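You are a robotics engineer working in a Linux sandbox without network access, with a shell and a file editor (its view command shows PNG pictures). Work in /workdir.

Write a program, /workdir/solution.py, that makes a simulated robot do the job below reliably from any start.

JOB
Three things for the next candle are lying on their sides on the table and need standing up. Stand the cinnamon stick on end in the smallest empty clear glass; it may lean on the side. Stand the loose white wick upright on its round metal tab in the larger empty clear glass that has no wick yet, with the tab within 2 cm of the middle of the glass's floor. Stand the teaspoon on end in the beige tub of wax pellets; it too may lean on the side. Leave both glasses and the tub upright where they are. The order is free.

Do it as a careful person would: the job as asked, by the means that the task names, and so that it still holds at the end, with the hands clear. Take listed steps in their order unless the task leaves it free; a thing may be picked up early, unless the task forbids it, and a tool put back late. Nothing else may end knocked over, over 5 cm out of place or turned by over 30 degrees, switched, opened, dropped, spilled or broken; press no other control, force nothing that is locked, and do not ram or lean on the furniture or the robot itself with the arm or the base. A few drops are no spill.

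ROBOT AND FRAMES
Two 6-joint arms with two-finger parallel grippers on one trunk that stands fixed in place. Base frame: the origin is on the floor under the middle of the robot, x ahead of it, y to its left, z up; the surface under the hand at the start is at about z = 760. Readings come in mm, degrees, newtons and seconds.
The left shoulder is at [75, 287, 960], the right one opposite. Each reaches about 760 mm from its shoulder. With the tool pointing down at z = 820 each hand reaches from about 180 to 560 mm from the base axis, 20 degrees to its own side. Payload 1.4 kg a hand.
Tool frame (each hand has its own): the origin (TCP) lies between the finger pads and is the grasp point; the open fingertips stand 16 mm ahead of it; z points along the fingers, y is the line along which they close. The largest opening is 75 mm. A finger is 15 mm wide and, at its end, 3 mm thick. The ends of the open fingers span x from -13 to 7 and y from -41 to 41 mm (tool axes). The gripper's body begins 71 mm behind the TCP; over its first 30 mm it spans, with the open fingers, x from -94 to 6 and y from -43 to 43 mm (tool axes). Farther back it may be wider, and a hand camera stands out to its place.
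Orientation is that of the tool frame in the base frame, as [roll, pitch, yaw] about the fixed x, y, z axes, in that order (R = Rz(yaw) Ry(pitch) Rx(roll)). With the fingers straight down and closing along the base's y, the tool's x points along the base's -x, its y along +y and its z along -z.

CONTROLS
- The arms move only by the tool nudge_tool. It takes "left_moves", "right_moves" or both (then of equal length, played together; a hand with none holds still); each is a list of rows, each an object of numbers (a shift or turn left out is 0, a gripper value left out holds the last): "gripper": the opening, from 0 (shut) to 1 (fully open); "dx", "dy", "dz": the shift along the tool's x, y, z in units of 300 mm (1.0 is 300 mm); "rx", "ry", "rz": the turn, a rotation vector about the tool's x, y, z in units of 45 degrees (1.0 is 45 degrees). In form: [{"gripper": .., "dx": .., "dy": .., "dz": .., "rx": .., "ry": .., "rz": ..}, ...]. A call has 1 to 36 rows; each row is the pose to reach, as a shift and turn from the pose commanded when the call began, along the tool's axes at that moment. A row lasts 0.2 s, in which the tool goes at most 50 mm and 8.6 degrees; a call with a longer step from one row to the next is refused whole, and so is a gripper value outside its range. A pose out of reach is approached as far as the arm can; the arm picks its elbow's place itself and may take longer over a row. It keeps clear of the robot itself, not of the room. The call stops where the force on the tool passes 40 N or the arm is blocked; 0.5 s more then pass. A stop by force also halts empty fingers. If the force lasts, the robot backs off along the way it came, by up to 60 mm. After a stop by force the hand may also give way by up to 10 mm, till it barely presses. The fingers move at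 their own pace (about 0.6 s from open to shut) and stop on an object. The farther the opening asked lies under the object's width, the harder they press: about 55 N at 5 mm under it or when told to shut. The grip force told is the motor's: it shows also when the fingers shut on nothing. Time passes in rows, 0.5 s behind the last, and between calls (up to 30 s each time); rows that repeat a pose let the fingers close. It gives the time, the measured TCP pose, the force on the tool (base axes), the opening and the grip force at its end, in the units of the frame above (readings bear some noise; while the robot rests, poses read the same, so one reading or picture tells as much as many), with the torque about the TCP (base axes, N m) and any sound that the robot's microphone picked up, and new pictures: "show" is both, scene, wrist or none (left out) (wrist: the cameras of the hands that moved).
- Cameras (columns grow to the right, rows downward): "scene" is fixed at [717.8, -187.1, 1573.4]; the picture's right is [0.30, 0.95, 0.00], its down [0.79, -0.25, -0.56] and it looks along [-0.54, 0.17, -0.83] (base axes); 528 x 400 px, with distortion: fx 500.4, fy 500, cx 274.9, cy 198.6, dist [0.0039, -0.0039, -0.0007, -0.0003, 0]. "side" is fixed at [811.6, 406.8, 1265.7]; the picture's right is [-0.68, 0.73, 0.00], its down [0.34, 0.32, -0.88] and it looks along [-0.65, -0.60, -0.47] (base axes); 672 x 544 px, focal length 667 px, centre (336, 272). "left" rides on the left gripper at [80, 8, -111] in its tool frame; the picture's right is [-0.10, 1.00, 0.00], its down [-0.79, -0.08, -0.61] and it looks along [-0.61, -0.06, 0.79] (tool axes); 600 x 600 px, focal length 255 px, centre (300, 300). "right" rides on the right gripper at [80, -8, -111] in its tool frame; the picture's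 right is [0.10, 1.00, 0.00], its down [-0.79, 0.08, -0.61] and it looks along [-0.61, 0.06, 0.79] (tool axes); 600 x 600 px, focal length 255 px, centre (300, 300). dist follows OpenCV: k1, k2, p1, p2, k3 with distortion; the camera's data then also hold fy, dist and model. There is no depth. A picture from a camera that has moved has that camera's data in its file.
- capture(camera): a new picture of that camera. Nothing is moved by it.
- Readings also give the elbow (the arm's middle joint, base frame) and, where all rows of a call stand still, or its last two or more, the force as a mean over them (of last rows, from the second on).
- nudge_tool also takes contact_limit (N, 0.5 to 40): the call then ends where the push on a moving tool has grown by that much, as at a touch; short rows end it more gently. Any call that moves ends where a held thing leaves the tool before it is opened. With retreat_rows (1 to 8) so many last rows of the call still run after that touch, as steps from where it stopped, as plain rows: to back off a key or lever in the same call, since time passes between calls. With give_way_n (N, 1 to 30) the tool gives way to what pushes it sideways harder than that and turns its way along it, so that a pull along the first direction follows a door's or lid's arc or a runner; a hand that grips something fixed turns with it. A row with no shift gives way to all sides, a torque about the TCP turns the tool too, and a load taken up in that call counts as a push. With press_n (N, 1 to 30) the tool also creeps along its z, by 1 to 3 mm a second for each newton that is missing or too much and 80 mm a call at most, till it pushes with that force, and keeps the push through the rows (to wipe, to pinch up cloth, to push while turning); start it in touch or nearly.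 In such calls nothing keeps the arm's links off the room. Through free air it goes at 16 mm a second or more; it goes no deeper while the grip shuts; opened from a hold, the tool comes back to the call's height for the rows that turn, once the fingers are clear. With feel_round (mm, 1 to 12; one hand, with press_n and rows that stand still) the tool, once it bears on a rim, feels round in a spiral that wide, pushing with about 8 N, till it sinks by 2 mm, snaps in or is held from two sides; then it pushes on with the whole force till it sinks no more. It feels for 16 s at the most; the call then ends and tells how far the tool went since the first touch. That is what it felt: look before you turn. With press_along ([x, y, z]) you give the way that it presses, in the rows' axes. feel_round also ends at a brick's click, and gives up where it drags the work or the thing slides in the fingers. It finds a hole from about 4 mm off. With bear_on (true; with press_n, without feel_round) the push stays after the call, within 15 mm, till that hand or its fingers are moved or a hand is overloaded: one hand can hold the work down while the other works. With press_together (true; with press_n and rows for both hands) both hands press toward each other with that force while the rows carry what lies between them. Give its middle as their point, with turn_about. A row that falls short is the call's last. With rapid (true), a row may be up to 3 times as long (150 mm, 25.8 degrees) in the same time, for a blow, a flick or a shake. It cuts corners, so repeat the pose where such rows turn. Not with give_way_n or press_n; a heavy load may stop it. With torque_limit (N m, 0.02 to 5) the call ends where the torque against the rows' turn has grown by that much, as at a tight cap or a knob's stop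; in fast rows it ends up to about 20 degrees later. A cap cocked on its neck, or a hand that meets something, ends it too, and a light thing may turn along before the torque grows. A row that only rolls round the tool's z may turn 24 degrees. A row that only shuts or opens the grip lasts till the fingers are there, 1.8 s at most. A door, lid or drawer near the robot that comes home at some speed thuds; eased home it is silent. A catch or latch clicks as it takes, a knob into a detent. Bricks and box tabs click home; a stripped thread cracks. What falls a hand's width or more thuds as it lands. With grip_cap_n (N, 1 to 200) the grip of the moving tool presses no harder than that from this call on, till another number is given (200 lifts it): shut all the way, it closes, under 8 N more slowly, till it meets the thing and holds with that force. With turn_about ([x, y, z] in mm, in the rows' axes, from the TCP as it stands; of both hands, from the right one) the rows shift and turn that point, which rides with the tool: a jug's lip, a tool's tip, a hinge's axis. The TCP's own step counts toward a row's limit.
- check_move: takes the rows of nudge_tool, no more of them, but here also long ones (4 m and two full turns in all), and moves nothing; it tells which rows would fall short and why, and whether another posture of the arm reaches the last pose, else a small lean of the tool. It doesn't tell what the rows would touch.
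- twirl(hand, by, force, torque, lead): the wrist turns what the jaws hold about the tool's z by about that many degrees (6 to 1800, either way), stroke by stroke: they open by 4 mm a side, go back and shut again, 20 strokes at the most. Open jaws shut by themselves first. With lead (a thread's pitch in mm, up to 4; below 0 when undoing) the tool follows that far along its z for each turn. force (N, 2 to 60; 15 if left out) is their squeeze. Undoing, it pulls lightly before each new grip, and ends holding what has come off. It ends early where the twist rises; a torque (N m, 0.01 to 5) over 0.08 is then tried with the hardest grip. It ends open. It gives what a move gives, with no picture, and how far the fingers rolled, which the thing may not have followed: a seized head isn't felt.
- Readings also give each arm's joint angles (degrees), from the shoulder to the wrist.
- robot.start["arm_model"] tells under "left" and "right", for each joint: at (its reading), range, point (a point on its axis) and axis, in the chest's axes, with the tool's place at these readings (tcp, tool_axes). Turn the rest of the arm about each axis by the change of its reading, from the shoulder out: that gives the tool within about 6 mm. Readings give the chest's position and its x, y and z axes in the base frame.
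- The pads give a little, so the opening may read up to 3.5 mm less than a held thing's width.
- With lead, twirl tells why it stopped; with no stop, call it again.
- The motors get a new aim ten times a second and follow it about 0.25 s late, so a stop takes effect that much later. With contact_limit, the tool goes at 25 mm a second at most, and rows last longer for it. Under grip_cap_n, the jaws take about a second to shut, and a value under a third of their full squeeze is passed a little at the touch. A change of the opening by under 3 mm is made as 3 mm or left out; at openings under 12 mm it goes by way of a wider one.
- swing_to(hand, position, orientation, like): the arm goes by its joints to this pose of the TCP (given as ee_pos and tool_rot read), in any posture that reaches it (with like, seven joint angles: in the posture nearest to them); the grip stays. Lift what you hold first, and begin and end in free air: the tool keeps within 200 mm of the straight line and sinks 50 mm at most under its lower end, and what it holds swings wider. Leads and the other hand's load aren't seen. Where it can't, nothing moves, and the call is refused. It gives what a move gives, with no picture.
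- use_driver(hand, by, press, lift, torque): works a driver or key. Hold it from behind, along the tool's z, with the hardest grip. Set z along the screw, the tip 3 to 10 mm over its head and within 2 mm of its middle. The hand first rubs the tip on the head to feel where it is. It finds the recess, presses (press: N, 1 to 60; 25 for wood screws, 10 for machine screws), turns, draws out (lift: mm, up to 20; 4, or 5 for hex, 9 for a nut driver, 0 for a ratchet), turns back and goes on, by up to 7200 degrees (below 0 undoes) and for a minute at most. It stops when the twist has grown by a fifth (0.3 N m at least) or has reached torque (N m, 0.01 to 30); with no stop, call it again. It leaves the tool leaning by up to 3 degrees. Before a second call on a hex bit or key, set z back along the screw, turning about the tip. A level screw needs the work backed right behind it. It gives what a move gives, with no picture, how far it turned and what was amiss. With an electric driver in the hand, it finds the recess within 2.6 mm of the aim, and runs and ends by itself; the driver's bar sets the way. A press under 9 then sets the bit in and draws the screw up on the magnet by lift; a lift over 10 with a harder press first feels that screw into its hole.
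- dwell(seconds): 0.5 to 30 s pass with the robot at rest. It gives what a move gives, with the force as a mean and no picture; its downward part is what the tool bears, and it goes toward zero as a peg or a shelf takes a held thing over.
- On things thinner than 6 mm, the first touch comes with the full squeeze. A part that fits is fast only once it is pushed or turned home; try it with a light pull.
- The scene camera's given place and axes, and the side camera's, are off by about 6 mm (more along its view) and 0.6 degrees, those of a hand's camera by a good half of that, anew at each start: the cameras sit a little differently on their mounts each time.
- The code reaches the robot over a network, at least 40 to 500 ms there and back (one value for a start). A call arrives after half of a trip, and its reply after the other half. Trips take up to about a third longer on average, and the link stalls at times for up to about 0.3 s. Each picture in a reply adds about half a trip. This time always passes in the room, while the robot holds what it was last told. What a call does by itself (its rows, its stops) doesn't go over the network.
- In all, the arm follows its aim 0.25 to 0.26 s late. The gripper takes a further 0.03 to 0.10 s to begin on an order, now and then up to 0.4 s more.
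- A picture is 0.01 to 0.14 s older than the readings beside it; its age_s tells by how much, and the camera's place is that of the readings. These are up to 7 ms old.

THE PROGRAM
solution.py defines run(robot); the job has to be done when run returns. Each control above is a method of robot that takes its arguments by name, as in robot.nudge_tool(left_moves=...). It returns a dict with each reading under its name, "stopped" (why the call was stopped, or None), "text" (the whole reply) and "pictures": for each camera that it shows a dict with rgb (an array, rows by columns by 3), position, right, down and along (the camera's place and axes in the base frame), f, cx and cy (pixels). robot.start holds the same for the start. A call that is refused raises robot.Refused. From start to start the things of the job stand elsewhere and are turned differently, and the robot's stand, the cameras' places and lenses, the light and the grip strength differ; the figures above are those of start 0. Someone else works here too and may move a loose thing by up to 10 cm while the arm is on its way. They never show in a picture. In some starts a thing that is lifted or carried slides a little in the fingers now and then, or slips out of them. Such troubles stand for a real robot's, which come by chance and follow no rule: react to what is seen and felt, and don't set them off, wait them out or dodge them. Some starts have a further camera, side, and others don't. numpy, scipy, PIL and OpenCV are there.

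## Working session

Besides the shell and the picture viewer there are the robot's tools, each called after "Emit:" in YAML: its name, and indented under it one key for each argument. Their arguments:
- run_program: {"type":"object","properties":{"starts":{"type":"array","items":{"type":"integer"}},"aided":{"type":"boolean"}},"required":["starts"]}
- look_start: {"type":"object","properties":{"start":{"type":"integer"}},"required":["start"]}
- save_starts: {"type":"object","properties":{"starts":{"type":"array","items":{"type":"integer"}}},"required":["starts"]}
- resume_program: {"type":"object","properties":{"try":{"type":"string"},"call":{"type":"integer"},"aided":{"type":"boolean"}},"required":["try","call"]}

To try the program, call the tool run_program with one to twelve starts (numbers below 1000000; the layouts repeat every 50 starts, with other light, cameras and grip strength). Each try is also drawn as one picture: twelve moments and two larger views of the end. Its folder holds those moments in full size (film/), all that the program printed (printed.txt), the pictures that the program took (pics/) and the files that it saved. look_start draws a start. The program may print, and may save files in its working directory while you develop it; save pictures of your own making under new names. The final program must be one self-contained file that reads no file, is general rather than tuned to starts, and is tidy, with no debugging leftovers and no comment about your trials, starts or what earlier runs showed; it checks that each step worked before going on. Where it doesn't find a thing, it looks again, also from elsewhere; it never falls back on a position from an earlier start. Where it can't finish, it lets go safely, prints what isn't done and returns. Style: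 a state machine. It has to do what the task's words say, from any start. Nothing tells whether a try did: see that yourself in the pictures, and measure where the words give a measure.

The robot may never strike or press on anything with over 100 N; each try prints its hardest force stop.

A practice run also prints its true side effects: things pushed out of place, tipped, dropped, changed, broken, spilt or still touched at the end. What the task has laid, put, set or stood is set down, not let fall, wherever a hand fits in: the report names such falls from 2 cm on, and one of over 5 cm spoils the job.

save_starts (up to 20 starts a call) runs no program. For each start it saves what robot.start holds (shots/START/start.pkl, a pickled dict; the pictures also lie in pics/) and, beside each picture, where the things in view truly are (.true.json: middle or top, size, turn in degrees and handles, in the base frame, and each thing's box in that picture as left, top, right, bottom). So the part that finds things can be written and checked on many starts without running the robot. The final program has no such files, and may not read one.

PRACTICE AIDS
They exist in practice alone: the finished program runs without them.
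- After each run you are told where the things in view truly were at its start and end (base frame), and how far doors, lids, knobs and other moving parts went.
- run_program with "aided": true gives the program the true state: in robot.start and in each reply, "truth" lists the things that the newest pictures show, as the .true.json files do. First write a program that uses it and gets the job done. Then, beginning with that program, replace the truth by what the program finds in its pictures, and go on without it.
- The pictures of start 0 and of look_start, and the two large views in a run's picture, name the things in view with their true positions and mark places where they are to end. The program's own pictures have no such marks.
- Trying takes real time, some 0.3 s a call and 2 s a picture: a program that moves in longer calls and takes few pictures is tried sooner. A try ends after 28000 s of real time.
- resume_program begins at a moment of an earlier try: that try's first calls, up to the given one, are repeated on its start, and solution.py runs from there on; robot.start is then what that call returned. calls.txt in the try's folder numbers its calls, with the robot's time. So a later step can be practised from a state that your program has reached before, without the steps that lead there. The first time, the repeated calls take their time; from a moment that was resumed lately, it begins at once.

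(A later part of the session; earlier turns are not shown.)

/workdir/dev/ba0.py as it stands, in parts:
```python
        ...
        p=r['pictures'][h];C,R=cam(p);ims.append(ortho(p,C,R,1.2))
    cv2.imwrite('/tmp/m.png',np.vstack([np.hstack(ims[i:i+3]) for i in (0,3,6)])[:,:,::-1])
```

```bash
mkdir -p /workdir/src; cd /workdir
cat > src/10_geometry.py <<'E'
import cv2
import numpy as np
from scipy import ndimage, sparse
from scipy.optimize import least_squares
from scipy.spatial import cKDTree
from scipy.spatial.transform import Rotation

# Lengths are in mm and angles in degrees; poses are 4 x 4 matrices in the base frame.
TABLE_Z = 760.0
UP = np.array([0.0, 0.0, 1.0])


# ---------------------------------------------------------------- geometry

def unit(v):
    return v / np.linalg.norm(v, axis=-1, keepdims=True)


def heading(degrees):
    """The level unit vector that points this far round from the base's x."""
    angle = np.radians(degrees)
    return np.stack([np.cos(angle), np.sin(angle), np.zeros_like(angle)], axis=-1)


def angle_between(a, b):
    return float(np.degrees(np.arccos(np.clip(unit(a) @ unit(b), -1, 1))))


def turn(axis, degrees):
    """The rotation about the x (0), y (1) or z (2) axis."""
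    c, s = np.cos(np.radians(degrees)), np.sin(np.radians(degrees))
    i, j = (axis + 1) % 3, (axis + 2) % 3
    rotation = np.eye(3)
    rotation[i, i], rotation[i, j], rotation[j, i], rotation[j, j] = c, -s, s, c
    return rotation


def from_rotvec(vector):
    return Rotation.from_rotvec(vector, degrees=True).as_matrix()


def to_rotvec(rotation):
    return Rotation.from_matrix(rotation).as_rotvec(degrees=True)


def make_pose(rotation, position):
    pose = np.eye(4)
    pose[:3, :3], pose[:3, 3] = rotation, position
    return pose


def transform(pose, points):
    return np.asarray(points, float) @ pose[:3, :3].T + pose[:3, 3]


def shifted(pose, shift):
    return make_pose(pose[:3, :3], pose[:3, 3] + shift)


def displaced(pose, step):
    """The pose after a step: a shift and a rotation vector, both in base axes."""
    return make_pose(from_rotvec(step[3:]) @ pose[:3, :3], pose[:3, 3] + step[:3])


def step_between(start, end):
    return np.concatenate([end[:3, 3] - start[:3, 3], to_rotvec(end[:3, :3] @ start[:3, :3].T)])

E
cat > src/20_arm.py <<'E'

# ---------------------------------------------------------------- the arms

# Joint angles count from the posture with the upper arm upright and all the rest pointing ahead.
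JOINT_AXES = (2, 1, 1, 1, 2, 0)
LINKS = np.array([[20, 0, 0], [0, 0, 264], [245, 0, 60], [74, 0, 0], [0, 0, 0], [166.3, 0, -44]])
LINK_WEIGHTS = np.array([0.0, 13.0, 10.0, 4.5, 4.0, 7.0])
TOOL_AXES = np.array([[0.0, 0, 1], [0, 1, 0], [-1, 0, 0]])
JOINT_LOW = np.array([-100.0, -88, -88, -88, -88, -118])
JOINT_HIGH = np.array([100.0, 118, 85, 88, 88, 118])
# How far an arm may be off its readings: joint zeros, sag per N m, its mounting, its camera's mounting.
ERROR_SPREAD = np.array([2.0] * 6 + [0.05, 0.1, 0.3, 0.4] + [0.7] * 3 + [1.0, 1.0, 0.1] + [2.5] * 3 + [0.25] * 3)
USUAL_SAG = np.array([0.04, 0.08, 0.35, 0.5])


class Arm:
    """One arm's kinematics, with the errors of its readings once they are known."""

    def __init__(self, name, start):
        self.name = name
        self.side = 1 if name == "left" else -1
        self.base = np.array(start["chest position"]) + [60.0, 300.0 * self.side, 0.0]
        self.errors = np.zeros(len(ERROR_SPREAD))
        self.correction = np.zeros(6)
        self.take_readings(start)
        self.mount = np.linalg.inv(self.reading) @ camera_pose(start["pictures"][name])

    def take_readings(self, reply):
        rotation = Rotation.from_euler("xyz", reply[self.name + "_tool_rot"], degrees=True).as_matrix()
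        self.reading = make_pose(rotation, reply[self.name + "_ee_pos"])
        self.joints = self.inverse(self.reading)[0]
        self.width = reply[self.name + "_width"]

    def chain(self, joints):
        """The joints' places, their axes and the tool's pose by the nominal model."""
        rotation, places, axes = np.eye(3), [self.base], []
        for axis, angle, link in zip(JOINT_AXES, joints, LINKS):
            rotation = rotation @ turn(axis, angle)
            axes.append(rotation[:, axis])
            places.append(places[-1] + rotation @ link)
        return np.array(places), np.array(axes), make_pose(rotation @ TOOL_AXES, places[-1])

    def forward(self, joints):
        return self.chain(joints)[2]

    def inverse(self, pose):
        """The joint angles for a pose, and how many degrees they keep from their limits."""
        wrist = transform(pose, [LINKS[5, 2], 0, -LINKS[5, 0]]) - self.base
        yaw = np.degrees(np.arctan2(wrist[1], wrist[0]))
        rest = turn(2, -yaw) @ pose[:3, :3] @ TOOL_AXES.T
        pitch = np.degrees(np.arctan2(-rest[2, 0], rest[0, 0]))
        swing = np.degrees(np.arcsin(np.clip(rest[1, 0], -1, 1)))
        rest = turn(2, -swing) @ turn(1, -pitch) @ rest
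        roll = np.degrees(np.arctan2(rest[2, 1], rest[1, 1]))
        out, _, up = np.array([np.hypot(*wrist[:2]), 0, wrist[2]]) - LINKS[0] - turn(1, pitch) @ LINKS[3]
        upper, fore, span = LINKS[1, 2], np.linalg.norm(LINKS[2]), np.hypot(out, up)
        cosines = (upper**2 + span**2 - fore**2) / (2 * upper * span), (span**2 - upper**2 - fore**2) / (2 * upper * fore)
        lift, bend = np.degrees(np.arccos(np.clip(cosines, -1, 1)))
        shoulder = np.degrees(np.arctan2(out, up)) - lift
        elbow = bend - np.degrees(np.arctan2(LINKS[2, 0], LINKS[2, 2]))
        joints = np.array([yaw, shoulder, elbow, (pitch - shoulder - elbow + 180) % 360 - 180, swing, roll])
        return joints, min(np.min(joints - JOINT_LOW), np.min(JOINT_HIGH - joints), bend - 20)

    def modelled(self, joints, errors):
        """Where the tool and its camera are at these joint readings, given these errors."""
        places, axes, _ = self.chain(joints)
        middles = (places[:-1] + places[1:]) / 2
        moments = [np.cross(LINK_WEIGHTS[j:] @ (middles[j:] - places[j]), -UP) @ axes[j] / 1000 for j in range(1, 5)]
        bent = joints + errors[:6]
        bent[1:5] += (USUAL_SAG + errors[6:10]) * moments
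        tilt = from_rotvec(errors[13:16])
        tool = make_pose(tilt, self.base + errors[10:13] - tilt @ self.base) @ self.forward(bent)
        return tool, tool @ displaced(self.mount, errors[16:22])

    def true_pose(self, joints=None):
        """Where the tool truly is: the calibrated model, corrected by the newest picture."""
        return displaced(self.modelled(self.joints if joints is None else joints, self.errors)[0], self.correction)

    def true_mount(self):
        return displaced(self.mount, self.errors[16:22])

    def reading_for(self, pose):
        """What the arm has to read for its tool to be truly at this pose."""
        reading = pose
        for _ in range(3):
            reading = displaced(reading, step_between(self.true_pose(self.inverse(reading)[0]), pose))
        return reading

E
cat > src/30_view.py <<'E'

# ---------------------------------------------------------------- pictures

def camera_pose(picture):
    axes = np.array([picture["right"], picture["down"], picture["along"]], float).T
    return make_pose(Rotation.from_matrix(axes).as_matrix(), picture["position"])


class Grid:
    """A raster on a level plane; its rows follow the base's x, its columns the base's y."""

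    def __init__(self, x_range, y_range, cell=1.0):
        self.cell = cell
        self.origin = np.array([x_range[0], y_range[0]], float)
        self.x, self.y = np.meshgrid(np.arange(*x_range, cell), np.arange(*y_range, cell), indexing="ij")

    def points(self, z):
        return np.stack([self.x, self.y, np.full_like(self.x, z)], axis=-1)

    def place(self, index):
        return self.origin + np.asarray(index) * self.cell


WORK_AREA = Grid((170.0, 780.0), (-370.0, 430.0))


class View:
    """A picture of a hand's camera, with the camera's pose."""

    def __init__(self, picture, arm):
        self.rgb = np.ascontiguousarray(picture["rgb"])
        self.focal = picture["f"]
        self.middle = np.array([picture["cx"], picture["cy"]]) - 0.5
        self.arm, self.joints, self.width = arm, arm.joints, arm.width
        self.pose = arm.true_pose() @ arm.true_mount()

    def project(self, points):
        local = (points - self.pose[:3, 3]) @ self.pose[:3, :3]
        return self.focal * local[..., :2] / np.maximum(local[..., 2:], 1.0) + self.middle

    def rays(self, points):
        """The directions to the points in the camera's axes, scaled to a depth of 1."""
        local = (points - self.pose[:3, 3]) @ self.pose[:3, :3]
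        return local / local[..., 2:]

    def sample(self, image, points):
        """The values of an image of the picture's size at a 2-D array of points; 0 outside it."""
        pixels = np.clip(self.project(points), -10, 2000).astype(np.float32)
        return cv2.remap(image, pixels, None, cv2.INTER_LINEAR)

    def table_features(self):
        """Marks in the table's grain: their places on the table, their rays and their descriptors."""
        flat = self.sample(self.rgb.astype(np.float32), WORK_AREA.points(TABLE_Z))
        grey = flat.mean(axis=2)
        detail = np.log(grey + 20)
        detail = cv2.GaussianBlur(detail, (0, 0), 0.7) - cv2.GaussianBlur(detail, (0, 0), 8)
        detail /= np.sqrt(cv2.GaussianBlur(detail**2, (0, 0), 12)) + 0.03
        image = np.clip(128 + 45 * detail, 0, 255).astype(np.uint8)
        wood = cv2.GaussianBlur((flat[..., 0] - flat[..., 2]) / (grey + 10), (0, 0), 3) > 0.08
        usable = cv2.erode((grey > 0).astype(np.uint8), np.ones((11, 11))) * wood
        sift = cv2.SIFT_create(nfeatures=2000, contrastThreshold=0.02, edgeThreshold=20)
        marks = list({mark.pt: mark for mark in sift.detect(image, usable.astype(np.uint8))}.values())
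        if not marks:
            return np.zeros((0, 2)), np.zeros((0, 3)), np.zeros((0, 128), np.float32)
        for mark in marks:
            mark.angle = 0
        marks, descriptors = sift.compute(image, marks)
        places = WORK_AREA.place(np.array([mark.pt[::-1] for mark in marks]) - 0.25)
        return places, self.rays(np.insert(places, 2, TABLE_Z, axis=1)), descriptors


def on_table(poses, rays):
    """Where rays of cameras at these poses meet the table."""
    directions = (poses[..., :3, :3] @ rays[..., None])[..., 0]
    return poses[..., :3, 3] + directions * ((TABLE_Z - poses[..., 2, 3]) / directions[..., 2])[..., None]


def ray_errors(poses, points, rays):
    local = ((points - poses[..., :3, 3])[..., None, :] @ poses[..., :3, :3])[..., 0, :]
    return local[..., :2] / local[..., 2:] - rays[..., :2]

E
cat > src/40_calib.py <<'E'

# ---------------------------------------------------------------- calibration on the table's grain

MODEL_SCATTER = np.array([0.6, 0.6, 0.4, 0.08, 0.08, 0.15])
RAY_SCATTER = 0.003


def match_marks(first, second):
    """Index pairs of the marks that two views share."""
    (places_a, _, looks_a), (places_b, _, looks_b) = first, second
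    if min(len(places_a), len(places_b)) < 15:
        return np.zeros((2, 0), int)
    distance = (looks_a**2).sum(1)[:, None] + (looks_b**2).sum(1) - 2 * looks_a @ looks_b.T
    a, b = np.arange(len(places_a)), distance.argmin(1)
    best, mutual = distance[a, b], distance.argmin(0)[b] == a
    distance[a, b] = np.inf
    good = mutual & (best < 0.75 * distance.min(1)) & (np.linalg.norm(places_a - places_b[b], axis=1) < 90)
    if good.sum() < 15:
        return np.zeros((2, 0), int)
    _, agree = cv2.findHomography(places_a[good], places_b[b[good]], cv2.RANSAC, 1.2)
    pairs = np.array([a[good], b[good]])[:, agree.ravel() > 0]
    return pairs if pairs.shape[1] >= 15 else np.zeros((2, 0), int)


def derivatives(function, size):
    """A function's value at zero and its forward differences, along a last axis."""
    value = function(np.zeros(size))
    return value, np.stack([(function(1e-3 * e) - value) / 1e-3 for e in np.eye(size)], axis=-1)


class TableMap:
    """Marks in the table's grain at known places, by which any later picture finds its true pose."""

    def __init__(self, views, arms):
        marks = [view.table_features() for view in views]
        shared = [np.zeros(len(places), bool) for places, _, _ in marks]
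        ties = []
        for i in range(len(views)):
            for j in range(i):
                a, b = match_marks(marks[i], marks[j])
                shared[i][a] = shared[j][b] = True
                for k in np.unique(np.linspace(0, len(a) - 1, min(len(a), 50)).astype(int)):
                    ties += [(i, j, marks[i][1][a[k]], marks[j][1][b[k]]), (j, i, marks[j][1][b[k]], marks[i][1][a[k]])]
        if len(ties) < 100 * len(views):
            raise GiveUp("the pictures of the table do not fit together")
        self.adjust(views, arms, *(np.array(column) for column in zip(*ties)))
        self.points = np.vstack([on_table(v.pose, m[1][s]) for v, m, s in zip(views, marks, shared)])
        self.looks = np.vstack([m[2][s] for m, s in zip(marks, shared)])
        self.tree = cKDTree(self.points[:, :2])

    @staticmethod
    def adjust(views, arms, source, target, source_rays, target_rays):
        """Fits the views' poses and the arms' errors together, so that shared marks coincide."""
        count, size = 6 * len(views), len(ERROR_SPREAD)
        columns = np.hstack([6 * source[:, None] + np.arange(6), 6 * target[:, None] + np.arange(6)])
        index = np.repeat(np.arange(2 * len(source)), 12), np.repeat(columns, 2, axis=0).ravel()

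        def tie_errors(step):
            moved = [np.array([displaced(view.pose, part) for view in views]) for part in (step[:6], step[6:])]
            return ray_errors(moved[1][target], on_table(moved[0][source], source_rays), target_rays) / RAY_SCATTER

        for tolerance in (1000, 200, 30, 5, 1, 1, 1):
            errors, slopes = derivatives(tie_errors, 12)
            weights = 1 / np.sqrt(1 + (errors**2).sum(1) / tolerance)
            matrix = sparse.csr_matrix(((slopes * weights[:, None, None]).ravel(), index),
                                       shape=(errors.size, count + size * len(arms)))
            normal, gradient = (matrix.T @ matrix).toarray(), matrix.T @ (errors * weights[:, None]).ravel()
            for k, arm in enumerate(arms):
                own = count + k * size + np.arange(size)
                normal[own, own] += ERROR_SPREAD**-2
                gradient[own] += arm.errors / ERROR_SPREAD**2
                for i, view in enumerate(views):
                    if view.arm is arm:
                        misfit, slope = derivatives(
                            lambda e: step_between(arm.modelled(view.joints, arm.errors + e)[1], view.pose), size)
                        block = np.hstack([np.eye(6), slope]) / MODEL_SCATTER[:, None]
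                        both = np.concatenate([6 * i + np.arange(6), own])
                        normal[np.ix_(both, both)] += block.T @ block
                        gradient[both] += block.T @ (misfit / MODEL_SCATTER)
            step = -np.linalg.solve(normal, gradient)
            for view, part in zip(views, step[:count].reshape(-1, 6)):
                view.pose = displaced(view.pose, part)
            for arm, part in zip(arms, step[count:].reshape(-1, size)):
                arm.errors = arm.errors + part

    def locate(self, view):
        """Refines a new view's pose on the known marks and tells its arm what the model missed."""
        arm = view.arm
        tool, view.pose = arm.modelled(view.joints, arm.errors)
        places, rays, looks = view.table_features()
        if len(places) >= 12:
            reach, near = self.tree.query(places, k=40, distance_upper_bound=8.0)
            near = np.minimum(near, len(self.points) - 1)
            unlike = np.linalg.norm(self.looks[near] - looks[:, None], axis=2) + np.where(reach < np.inf, 0, 1e3)
            good = unlike.min(1) < 260
            points, rays = self.points[near[np.arange(len(near)), unlike.argmin(1)][good]], rays[good]
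            if good.sum() >= 12:
                def errors(step):
                    return np.concatenate([ray_errors(displaced(view.pose, step), points, rays).ravel() / RAY_SCATTER,
                                           step / (3 * MODEL_SCATTER)])
                fit = least_squares(errors, np.zeros(6), loss="soft_l1")
                fit = least_squares(errors, fit.x, loss="cauchy")
                view.agreeing = (np.linalg.norm(fit.fun[:-6].reshape(-1, 2), axis=1) < 1.5).sum()
                if view.agreeing >= max(12, 0.3 * good.sum()):
                    view.pose = displaced(view.pose, fit.x)
        arm.correction = step_between(tool, view.pose @ np.linalg.inv(arm.true_mount()))

E
cat > dev/lib.py <<'E'
import glob,pickle,time,sys
class GiveUp(Exception): pass
for _f in sorted(glob.glob('/workdir/src/[1-9]*.py')): exec(compile(open(_f).read(),_f,'exec'))
np.set_printoptions(precision=2,suppress=True,linewidth=170)
E
cat > dev/t1.py <<'E'
from lib import *
log=pickle.load(open(sys.argv[1],'rb'));start=log[0][1]
arms={h:Arm(h,start) for h in ('left','right')}
V=[]
for h,r in log[1:]:
    if h in arms:
        arms[h].take_readings(r);V.append(View(r['pictures'][h],arms[h]))
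        m=np.linalg.inv(arms[h].reading)@camera_pose(r['pictures'][h])
        if len(V)<6: print(step_between(arms[h].mount,m))
t=time.time();M=TableMap(V[::2],list(arms.values()));print(time.time()-t,len(M.points))
for a in arms.values(): print(a.errors)
for v in V[1::2]:
    t=time.time();M.locate(v);print(v.arm.name,v.arm.correction,v.agreeing,round(time.time()-t,2))
E
cd dev; python3 t1.py ../runs/004_start0/log.pkl
```

```text
[-0.27  0.13  0.18  0.01 -0.02  0.03]
[-0.05 -0.19  0.15 -0.03 -0.02 -0.01]
[-0.03  0.18  0.28 -0.07 -0.02  0.02]
[-0.48  0.05  0.12  0.05 -0.01 -0.02]
[ 0.04  0.04 -0.16  0.07  0.04  0.09]
10.509705781936646 13555
[ 0.64  0.82  0.25 -0.78 -1.83 -2.24 -0.02 -0.   -0.11  0.46  0.01  0.2  -0.03  0.23 -1.5   0.    1.11 -0.98  0.31 -0.34  0.01 -0.01]
[ 0.45 -0.14  0.13 -1.3  -1.09 -0.58  0.03  0.01  0.06  0.36 -0.01 -0.2  -0.03  0.02 -1.    0.   -2.83  2.9   2.43 -0.18  0.1  -0.07]
right [ 0.84 -0.07 -0.03  0.03  0.02  0.1 ] 464 0.3
left [ 0.34  0.82 -0.11 -0.08  0.09  0.18] 510 0.31
left [-0.57 -1.5   0.41 -0.1   0.   -0.12] 570 0.31
left [-0.64 -0.7  -0.36 -0.09 -0.   -0.07] 697 0.33
left [-1.77 -0.4  -0.7  -0.02  0.01 -0.15] 511 0.37
left [-0.4  -0.77 -0.02 -0.01  0.05 -0.08] 402 0.38
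left [ 0.5   0.5   0.08 -0.05  0.04  0.04] 563 0.35
left [ 0.1   0.68  0.11 -0.09  0.05  0.15] 668 0.35
left [-1.72 -1.2  -0.4  -0.07  0.06 -0.18] 538 0.36
right [-0.03 -1.9   0.25  0.   -0.02 -0.23] 848 0.35
right [-0.7   0.73 -0.48  0.05 -0.14  0.11] 771 0.25
right [-0.16 -0.48 -0.66  0.    0.2  -0.15] 1013 0.25
right [-0.48  0.37  0.54  0.01 -0.04  0.19] 601 0.36
right [-0.7   0.7  -0.16  0.    0.08  0.14] 907 0.36
right [ 0.01 -0.5  -0.12 -0.07  0.03 -0.16] 850 0.39
right [ 0.34 -0.95 -0.2   0.04  0.05 -0.12] 903 0.38
right [-1.69  1.17  0.01  0.15 -0.03  0.24] 527 0.36
right [ 0.97 -0.09  0.09 -0.05  0.05  0.13] 548 0.34
```

```bash
cd /workdir; cat > src/50_motion.py <<'E'

# ---------------------------------------------------------------- moving

FULL_OPENING = 75.0


class Rig:
    """The robot's controls in terms of true poses."""

    def __init__(self, robot):
        self.robot = robot
        self.arms = {name: Arm(name, robot.start) for name in ("left", "right")}
        self.map = None
        self.reply = robot.start

    def other(self, arm):
        return self.arms["right" if arm.name == "left" else "left"]

    def send(self, arm, rows, **options):
        self.reply = self.robot.nudge_tool(**{arm.name + "_moves": rows}, **options)
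        for each in self.arms.values():
            each.take_readings(self.reply)
        return not self.reply["stopped"]

    def follow(self, arm, readings, **options):
        """Moves through poses given as readings, in calls of at most 36 rows; False if it was stopped."""
        for first in range(0, len(readings), 34):
            rows = []
            for reading in readings[first:first + 34]:
                step = np.linalg.inv(arm.reading) @ reading
                values = np.concatenate([step[:3, 3] / 300, to_rotvec(step[:3, :3]) / 45])
                rows.append(dict(zip(("dx", "dy", "dz", "rx", "ry", "rz"), values.tolist())))
            if not self.send(arm, rows + rows[-1:], **options):
                return False
        return True

    def swing(self, arm, joints, pace=1.0):
        """Goes to these joint readings with all joints turning evenly."""
        samples = [arm.forward(arm.joints + t * (joints - arm.joints)) for t in np.linspace(0, 1, 9)]
        steps = np.array([step_between(a, b) for a, b in zip(samples, samples[1:])])
        rows = 8 * max(np.linalg.norm(steps[:, :3], axis=1).max() / 36, np.linalg.norm(steps[:, 3:], axis=1).max() / 6)
        count = int(rows / pace) + 2
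        return self.follow(arm, [arm.forward(arm.joints + t * (joints - arm.joints))
                                 for t in np.linspace(0, 1, count + 1)[1:]])

    def line(self, arm, pose, stride=12.0, **options):
        """Goes straight to a true pose, by about stride mm a row."""
        step = step_between(arm.reading, arm.reading_for(pose))
        count = int(max(np.linalg.norm(step[:3]) / stride, np.linalg.norm(step[3:]) / 4)) + 1
        return self.follow(arm, [displaced(arm.reading, t * step) for t in np.linspace(0, 1, count + 1)[1:]], **options)

    def settle(self, arm, pose, tolerance=1.0):
        """Takes out what the soft joints leave between the tool and a true pose."""
        for _ in range(5):
            miss = step_between(arm.true_pose(), pose)
            if np.linalg.norm(miss[:3]) < tolerance and np.linalg.norm(miss[3:]) < 0.5 * tolerance:
                break
            self.follow(arm, [displaced(arm.reading, 0.7 * miss)])

    def grip(self, arm, opening, rows=2, **options):
        self.send(arm, [{"gripper": opening / FULL_OPENING}] * rows, **options)

    def look(self, arm):
        view = View(self.robot.capture(camera=arm.name)["pictures"][arm.name], arm)
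        if self.map is not None:
            self.map.locate(view)
        return view


def tool_pose(position, bearing=0.0, lean=0.0, roll=0.0):
    """A pose with the fingers down, leaning ahead toward the bearing and rolled about their length."""
    return make_pose(turn(2, bearing) @ turn(1, -lean) @ turn(0, roll) @ np.diag([-1.0, 1, -1]), position)

E
cat > dev/devbase.py <<'E'
import sys;sys.path.insert(0,'/workdir/dev')
from lib import *
def survey_poses(arm):
    s=arm.side
    L=[((300,250,980),0,0,0),((340,90,960),-20,5,10),((330,-20,950),-95,0,-15),((480,20,990),-60,20,0),((500,230,970),-100,10,15),((400,220,940),70,10,-10),((330,160,950),10,35,0),((420,120,950),-10,0,25)]
    return [tool_pose((p[0],s*p[1],p[2]),s*b,l,s*r) for p,b,l,r in L]
def park(rig,arm): rig.swing(arm,np.array([0,0,0,70,0,0.]))
def calib(rig):
    V=[]
    for a in rig.arms.values(): rig.grip(a,0,grip_cap_n=10);park(rig,a)
    for a in rig.arms.values():
        for P in survey_poses(a):
            rig.swing(a,a.inverse(P)[0]);V.append(rig.look(a))
        park(rig,a)
    rig.map=TableMap(V,list(rig.arms.values()))
    for a in rig.arms.values(): print(a.errors)
    return V
if __name__=='__main__':
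    st=pickle.load(open('/workdir/shots/0/start.pkl','rb'))
    for h in ('left','right'):
        a=Arm(h,st)
        for P in survey_poses(a): print(*a.inverse(P))
        print(a.forward([0,0,0,70,0,0])[:3,3])
    a=Arm('left',st);print(a.inverse(tool_pose((380,-10,1100),-45,20,0)))
    a=Arm('right',st);print(a.inverse(tool_pose((310,10,890),85,90,0)))
E
python3 dev/devbase.py
```

```text
[-10.01   3.49  11.02  75.49   0.   -10.01] 12.512788910147265
[-39.71  25.4  -12.17  75.48  11.09 -20.02] 12.519207768281973
[-49.96  64.78 -76.24 112.19 -10.54  46.03] -24.192218866836583
[-32.9   58.78 -76.24  89.51  -8.96  25.68] -20.0
[-11.15  24.78 -12.69  62.51  -9.35  86.26] 25.491712634422868
[-10.03   8.44  14.42  55.46   7.95 -78.34] 32.538893352506705
[-35.42  -9.09  32.65  40.27  24.11 -39.74] 47.72688351021185
[-33.31  55.34 -56.09 101.21  22.84 -25.43] -13.212999433757545
[ 365.94  300.1  1043.24]
[ 9.97  3.48 11.03 75.49  0.    9.97] 12.513268540100796
[ 39.69  25.36 -12.13  75.46 -11.09  20.  ] 12.53815490071787
[ 49.95  64.78 -76.24 112.2   10.54 -46.05] -24.201927011250064
[ 32.88  58.77 -76.24  89.52   8.97 -25.7 ] -20.0
[ 11.12  24.77 -12.68  62.51   9.36 -86.29] 25.49044340651824
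[10.    8.43 14.43 55.45 -7.95 78.3 ] 32.545315418093935
[ 35.39  -9.12  32.67  40.26 -24.1   39.7 ] 47.73825424475331
[ 33.29  55.26 -55.96 101.14 -22.84  25.41] -13.140095628858603
[ 365.94 -299.9  1043.24]
(array([-44.08,  45.29, -76.24, 100.95,  -0.32,   0.87]), np.float64(-20.0))
(array([ 31.5 ,  32.42,  62.09, -94.51,  53.5 ,  -0.  ]), np.float64(-6.5095198233655935))
```

```bash
cd /workdir; python3 - <<'E'
import re
s=open('dev/devbase.py').read()
a=s.index("    L=[");b=s.index("    return [tool")
s=s[:a]+"    L=[((300,250,980),0,0,0),((340,90,960),-20,5,10),((290,60,950),-110,10,-10),((470,40,980),-50,35,0),((500,230,970),-100,10,15),((400,220,940),70,10,-10),((330,160,950),10,35,0),((420,120,950),-10,0,-25)]\n"+s[b:]
s=s.replace("(380,-10,1100),-45,20,0","(400,0,1130),-45,35,0").replace("(310,10,890),85,90,0","(330,0,920),80,80,0")
open('dev/devbase.py','w').write(s)
E
python3 dev/devbase.py | sed -n '1,8p;19,20p'
cat > dev/e2.py <<'E'
from devbase import *
def run(robot):
    rig=Rig(robot);V=calib(rig);L,R=rig.arms['left'],rig.arms['right']
    rig.swing(L,L.inverse(tool_pose((400,0,1130),-45,35,0))[0]);v0=rig.look(L);out=[]
    j=R.inverse(tool_pose((330,0,920),80,80,0))[0]
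    rig.swing(R,np.r_[0,j[1:]])
    for w in (0,75):
        rig.grip(R,w)
        for roll in ([-110,-90,-60,-30,0,30,60,90,110][::1 if w==0 else -1]):
            j[5]=roll;rig.swing(R,j);v=rig.look(L);out.append((R.width,R.true_pose(),v,robot.capture(camera='right')['pictures']['right']['rgb'] if roll==0 else None))
    rig.swing(R,np.r_[0,j[1:]]);park(rig,R)
    pickle.dump((v0,out,V,R.true_mount()),open('geo.pkl','wb'))
E
echo 'import sys;sys.path.insert(0,"/workdir/dev")
from e2 import run' > solution.py
```

```text
[-10.01   3.49  11.02  75.49   0.   -10.01] 12.512788910147265
[-39.71  25.4  -12.17  75.48  11.09 -20.02] 12.519207768281973
[-46.34  22.03  -5.51  78.18 -13.31  65.09] 9.819835424110352
[-30.    26.17 -13.83  44.31 -11.31  16.6 ] 42.412402327379525
[-11.15  24.78 -12.69  62.51  -9.35  86.26] 25.491712634422868
[-10.03   8.44  14.42  55.46   7.95 -78.34] 32.538893352506705
[-35.42  -9.09  32.65  40.27  24.11 -39.74] 47.72688351021185
[-15.92  36.28 -22.91  73.87 -24.86  -6.53] 14.125974111638754
(array([-40.91,  34.6 , -64.69,  85.15,  -2.35,   3.36]), np.float64(-8.446495791859478))
(array([ 31.04,  10.76,  58.57, -54.3 ,  47.97, -11.28]), np.float64(26.429999153900027))
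```

```bash
cd /workdir; sed -i 's/(400,0,1130),-45,35,0/(380,30,1120),-45,42,0/' dev/devbase.py dev/e2.py; python3 dev/devbase.py | sed -n '19p'
```

```text
(array([-39.06,   9.36, -20.84,  59.63,  -3.97,   4.42]), np.float64(28.366222573621513))
```

Emit:
run_program:
  starts: [3]

```text
start 3: the program ran to its end; ended at 168 s after 83 calls; force stops 0; side effects: none; picture: runs/005_start3/film.png
truly, at the start (base frame, mm): cinnamon stick middle [411.0, -69.0, 765.0], turned -97.0 degrees; votive glass top [590.0, -97.0, 767.0], turned -74.0 degrees; tabbed wick middle [460.0, -140.0, 765.0], turned -90.0 degrees; middle of the spare jar's floor top [559.0, -222.0, 767.0], turned -168.0 degrees; teaspoon middle [378.0, 121.0, 767.0], turned 133.0 degrees; wax pellet tub middle [580.0, 60.0, 804.0], turned -90.0 degrees; spare jar middle [559.0, -222.0, 801.0], turned -168.0 degrees; votive glass middle [590.0, -97.0, 791.0], turned -74.0 degrees; rose petal middle [629.0, 154.0, 763.0], turned 8.0 degrees; rose petal middle [644.0, 167.0, 763.0], turned 6.0 degrees
truly, at the end (base frame, mm): cinnamon stick middle [411.0, -69.0, 765.0], turned -97.0 degrees; votive glass top [590.0, -97.0, 767.0], turned -74.0 degrees; tabbed wick middle [460.0, -140.0, 765.0], turned -90.0 degrees; middle of the spare jar's floor top [559.0, -222.0, 767.0], turned -168.0 degrees; teaspoon middle [378.0, 121.0, 767.0], turned 133.0 degrees; spare jar middle [559.0, -222.0, 801.0], turned -168.0 degrees; wax pellet tub middle [580.0, 60.0, 804.0], turned -90.0 degrees; votive glass middle [590.0, -97.0, 791.0], turned -74.0 degrees; rosewood chopstick middle [702.0, 66.0, 843.0], turned 77.0 degrees; rose petal middle [629.0, 154.0, 763.0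], turned 8.0 degrees; rose petal middle [644.0, 167.0, 763.0], turned 6.0 degrees
truly, parts that move: right table drawer slides from 0 (shut) to 320 (open) mm: 0 at the start, 0 to 0 on the way, 0 at the end
[-0.57  0.3   0.36  3.6   0.74 -1.21 -0.01 -0.01  0.18  0.53 -0.02  0.22  0.08 -0.14 -0.92 -0.    1.48 -2.57 -1.73 -0.07 -0.05  0.04]
[-1.16 -0.32  0.59  4.79  1.24 -0.49  0.   -0.04  0.27  0.47  0.02 -0.22  0.06  0.55 -0.34 -0.   -0.35 -0.47  3.36  0.08  0.01  0.  ]
```

```bash
cd /workdir/dev; cat > hull.py <<'E'
from lib import *
v0,out,V,mount=pickle.load(open('../runs/005_start3/geo.pkl','rb'))
ims=[]
for k,ax,val in ((1,1,0),(7,1,0),(4,0,-5),(13,0,-5)):
    w,T,v,_=out[k]
    a,b=np.meshgrid(np.arange(-125,125,.4),np.arange(-260,40,.4),indexing='ij')
    P=np.stack([a,a*0+val,b] if ax==1 else [a*0+val,a,b],-1)
    print(w,transform(np.linalg.inv(T),v.pose[:3,3]))
    im=v.sample(v.rgb,transform(T,P));im=(255*(im/255)**.7).astype(np.uint8)
    for g in range(-120,125,20):
        r=int((g+125)/.4);im[r,::3]=(255,0,0) if g==0 else (0,255,255);cv2.putText(im,str(g),(2,r-2),0,.4,(255,255,0),1)
    for g in range(-260,40,20):
        c=int((g+260)/.4);im[::3,c]=(255,0,0) if g==0 else (0,255,255);cv2.putText(im,str(g),(c+1,620),0,.4,(255,255,0),1)
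    ims.append(im)
cv2.imwrite('/tmp/m.png',np.vstack([np.hstack(ims[:2]),np.hstack(ims[2:])])[:,:,::-1])
E
python3 hull.py
```

```text
0.9 [-178.43 -198.74   78.64]
0.9 [ 93.57 196.36  78.13]
0.9 [-240.14  135.9    78.62]
74.9 [-240.34  137.43   78.56]
```

View /tmp/m.png

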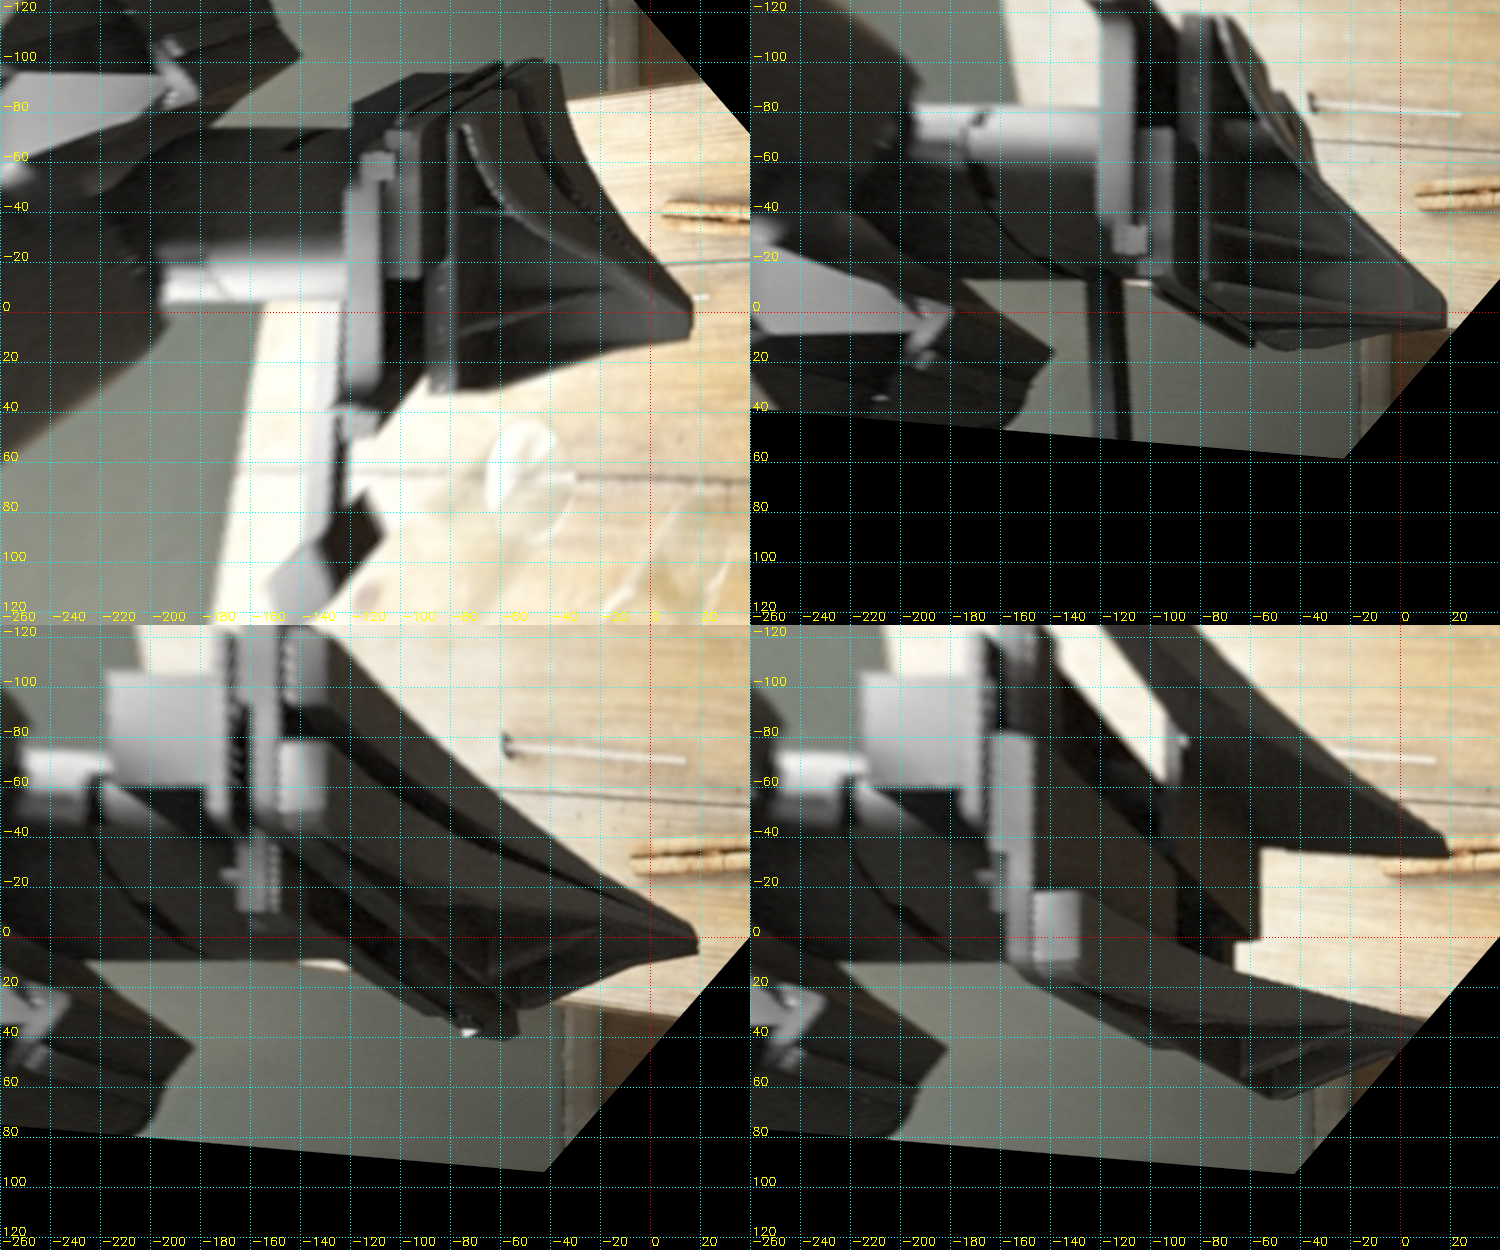

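```bash
cd /workdir/dev; cat > hull2.py <<'E'
from lib import *
v0,out,V,mount=pickle.load(open('../runs/005_start3/geo.pkl','rb'))
xs,ys,zs=np.arange(-120,125,1.5),np.arange(-99,100,1.5),np.arange(-210,30,1.5)
P=np.stack(np.meshgrid(xs,ys,zs,indexing='ij'),-1).astype(np.float32)
bg=v0.rgb.astype(np.float32)
def gr(x): return x.astype(np.float32).mean(2)
rows=[]
for part in (out[:9],out[9:]):
    occ=np.ones(P.shape[:3],bool)
    for w,T,v,_ in part:
        im=v.rgb.astype(np.float32);g=np.median((gr(im)+5)/(gr(bg)+5))
        free=((im[...,0]-im[...,2]>25)|(gr(im)>245)|((im[...,1]-im[...,2]>5)&(gr(im)>70)&(np.abs(gr(im)-g*gr(bg))<12))).astype(np.uint8)
        free=cv2.morphologyEx(free,cv2.MORPH_CLOSE,np.ones((3,3)))
        uv=np.round(v.project(transform(T,P[occ]))).astype(int);ins=(uv>=0).all(1)&(uv<600).all(1);uv=np.clip(uv,0,599)
        occ[occ]=~(ins&(free[uv[:,1],uv[:,0]]>0))
    print('width',w)
    for z in (16,13,10,5,0,-10,-20,-30,-40,-50,-60,-70,-80,-90,-100,-110,-120,-135):
        s=occ[:,:,np.argmin(abs(zs-z))];lab,n=ndimage.label(s);txt=''
        for k in range(1,n+1):
            i,j=np.nonzero(lab==k)
            if len(i)>3 and abs(xs[i].mean()+30)<60 and abs(ys[j].mean())<70: txt+=f' | x {xs[i].min()}..{xs[i].max()} y {ys[j].min()}..{ys[j].max()}'
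        print(z,txt)
    rows.append(np.vstack([np.clip(occ.sum(1)*12,0,255),np.clip(occ.sum(0)*12,0,255)]))
cv2.imwrite('/tmp/m.png',cv2.resize(np.hstack(rows).astype(np.uint8),None,fx=2.5,fy=2.5))
E
python3 hull2.py
```

```text
width 0.9
16  | x -6.0..3.0 y -3.0..0.0
13  | x -7.5..7.5 y -3.0..3.0
10  | x -12.0..6.0 y -4.5..3.0
5  | x -18.0..7.5 y -6.0..4.5
0  | x -22.5..7.5 y -7.5..6.0
-10  | x -31.5..10.5 y -9.0..10.5
-20  | x -42.0..12.0 y -13.5..15.0
-30  | x -55.5..16.5 y -18.0..19.5
-40  | x -79.5..19.5 y -25.5..24.0
-50  | x -93.0..25.5 y -36.0..33.0
-60  | x -99.0..25.5 y -40.5..51.0 | x -48.0..-40.5 y 37.5..37.5 | x -25.5..-21.0 y 39.0..40.5 | x -19.5..15.0 y 40.5..49.5 | x 25.5..30.0 y 51.0..51.0
-70  | x -97.5..25.5 y -43.5..49.5 | x -9.0..42.0 y 45.0..55.5
-80  | x -94.5..24.0 y -43.5..54.0 | x 7.5..37.5 y 9.0..36.0 | x 12.0..19.5 y 36.0..37.5
-90  | x -93.0..37.5 y -40.5..42.0 | x 3.0..13.5 y -28.5..-21.0 | x 3.0..6.0 y 4.5..6.0
-100  | x -91.5..25.5 y -36.0..33.0 | x 18.0..21.0 y -33.0..-30.0 | x 22.5..25.5 y 3.0..4.5
-110  | x -88.5..31.5 y -33.0..31.5
-120  | x -75.0..103.5 y -30.0..28.5
-135  | x -72.0..-15.0 y -30.0..28.5 | x 19.5..21.0 y 49.5..52.5
width 74.9
16 
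13  | x -7.5..6.0 y -42.0..-39.0 | x -7.5..4.5 y 37.5..39.0
10  | x -10.5..6.0 y -42.0..-39.0 | x -10.5..6.0 y 37.5..40.5
5  | x -16.5..7.5 y 37.5..42.0 | x -15.0..6.0 y -43.5..-37.5
0  | x -21.0..6.0 y -45.0..-37.5 | x -21.0..7.5 y 37.5..42.0
-10  | x -31.5..7.5 y 39.0..46.5 | x -30.0..7.5 y -48.0..-37.5 | x -6.0..15.0 y 52.5..61.5
-20  | x -40.5..16.5 y 39.0..66.0 | x -39.0..9.0 y -51.0..-36.0
-30  | x -54.0..21.0 y 39.0..75.0 | x -51.0..9.0 y -57.0..-36.0
-40  | x -78.0..-66.0 y -15.0..-6.0 | x -75.0..10.5 y -63.0..-18.0 | x -70.5..18.0 y 39.0..76.5 | x -67.5..-52.5 y 22.5..33.0
-50  | x -93.0..34.5 y 1.5..73.5 | x -91.5..10.5 y -66.0..-12.0 | x -54.0..-31.5 y -12.0..0.0
-60  | x -100.5..27.0 y -66.0..69.0
-70  | x -102.0..22.5 y -63.0..58.5 | x -78.0..-72.0 y -69.0..-66.0 | x 9.0..24.0 y 60.0..69.0 | x 19.5..27.0 y -60.0..-55.5
-80  | x -99.0..36.0 y -60.0..51.0 | x 7.5..15.0 y 45.0..46.5
-90  | x -96.0..58.5 y -51.0..46.5
-100  | x -93.0..60.0 y -43.5..42.0 | x -60.0..-55.5 y -46.5..-43.5 | x -54.0..-49.5 y -49.5..-48.0 | x -39.0..-34.5 y -48.0..-45.0
-110  | x -88.5..72.0 y -33.0..40.5 | x -48.0..-45.0 y -45.0..-40.5 | x -31.5..-28.5 y -40.5..-36.0 | x 4.5..7.5 y 58.5..67.5
-120  | x -75.0..102.0 y -30.0..99.0
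-135  | x -72.0..-16.5 y -30.0..28.5
```

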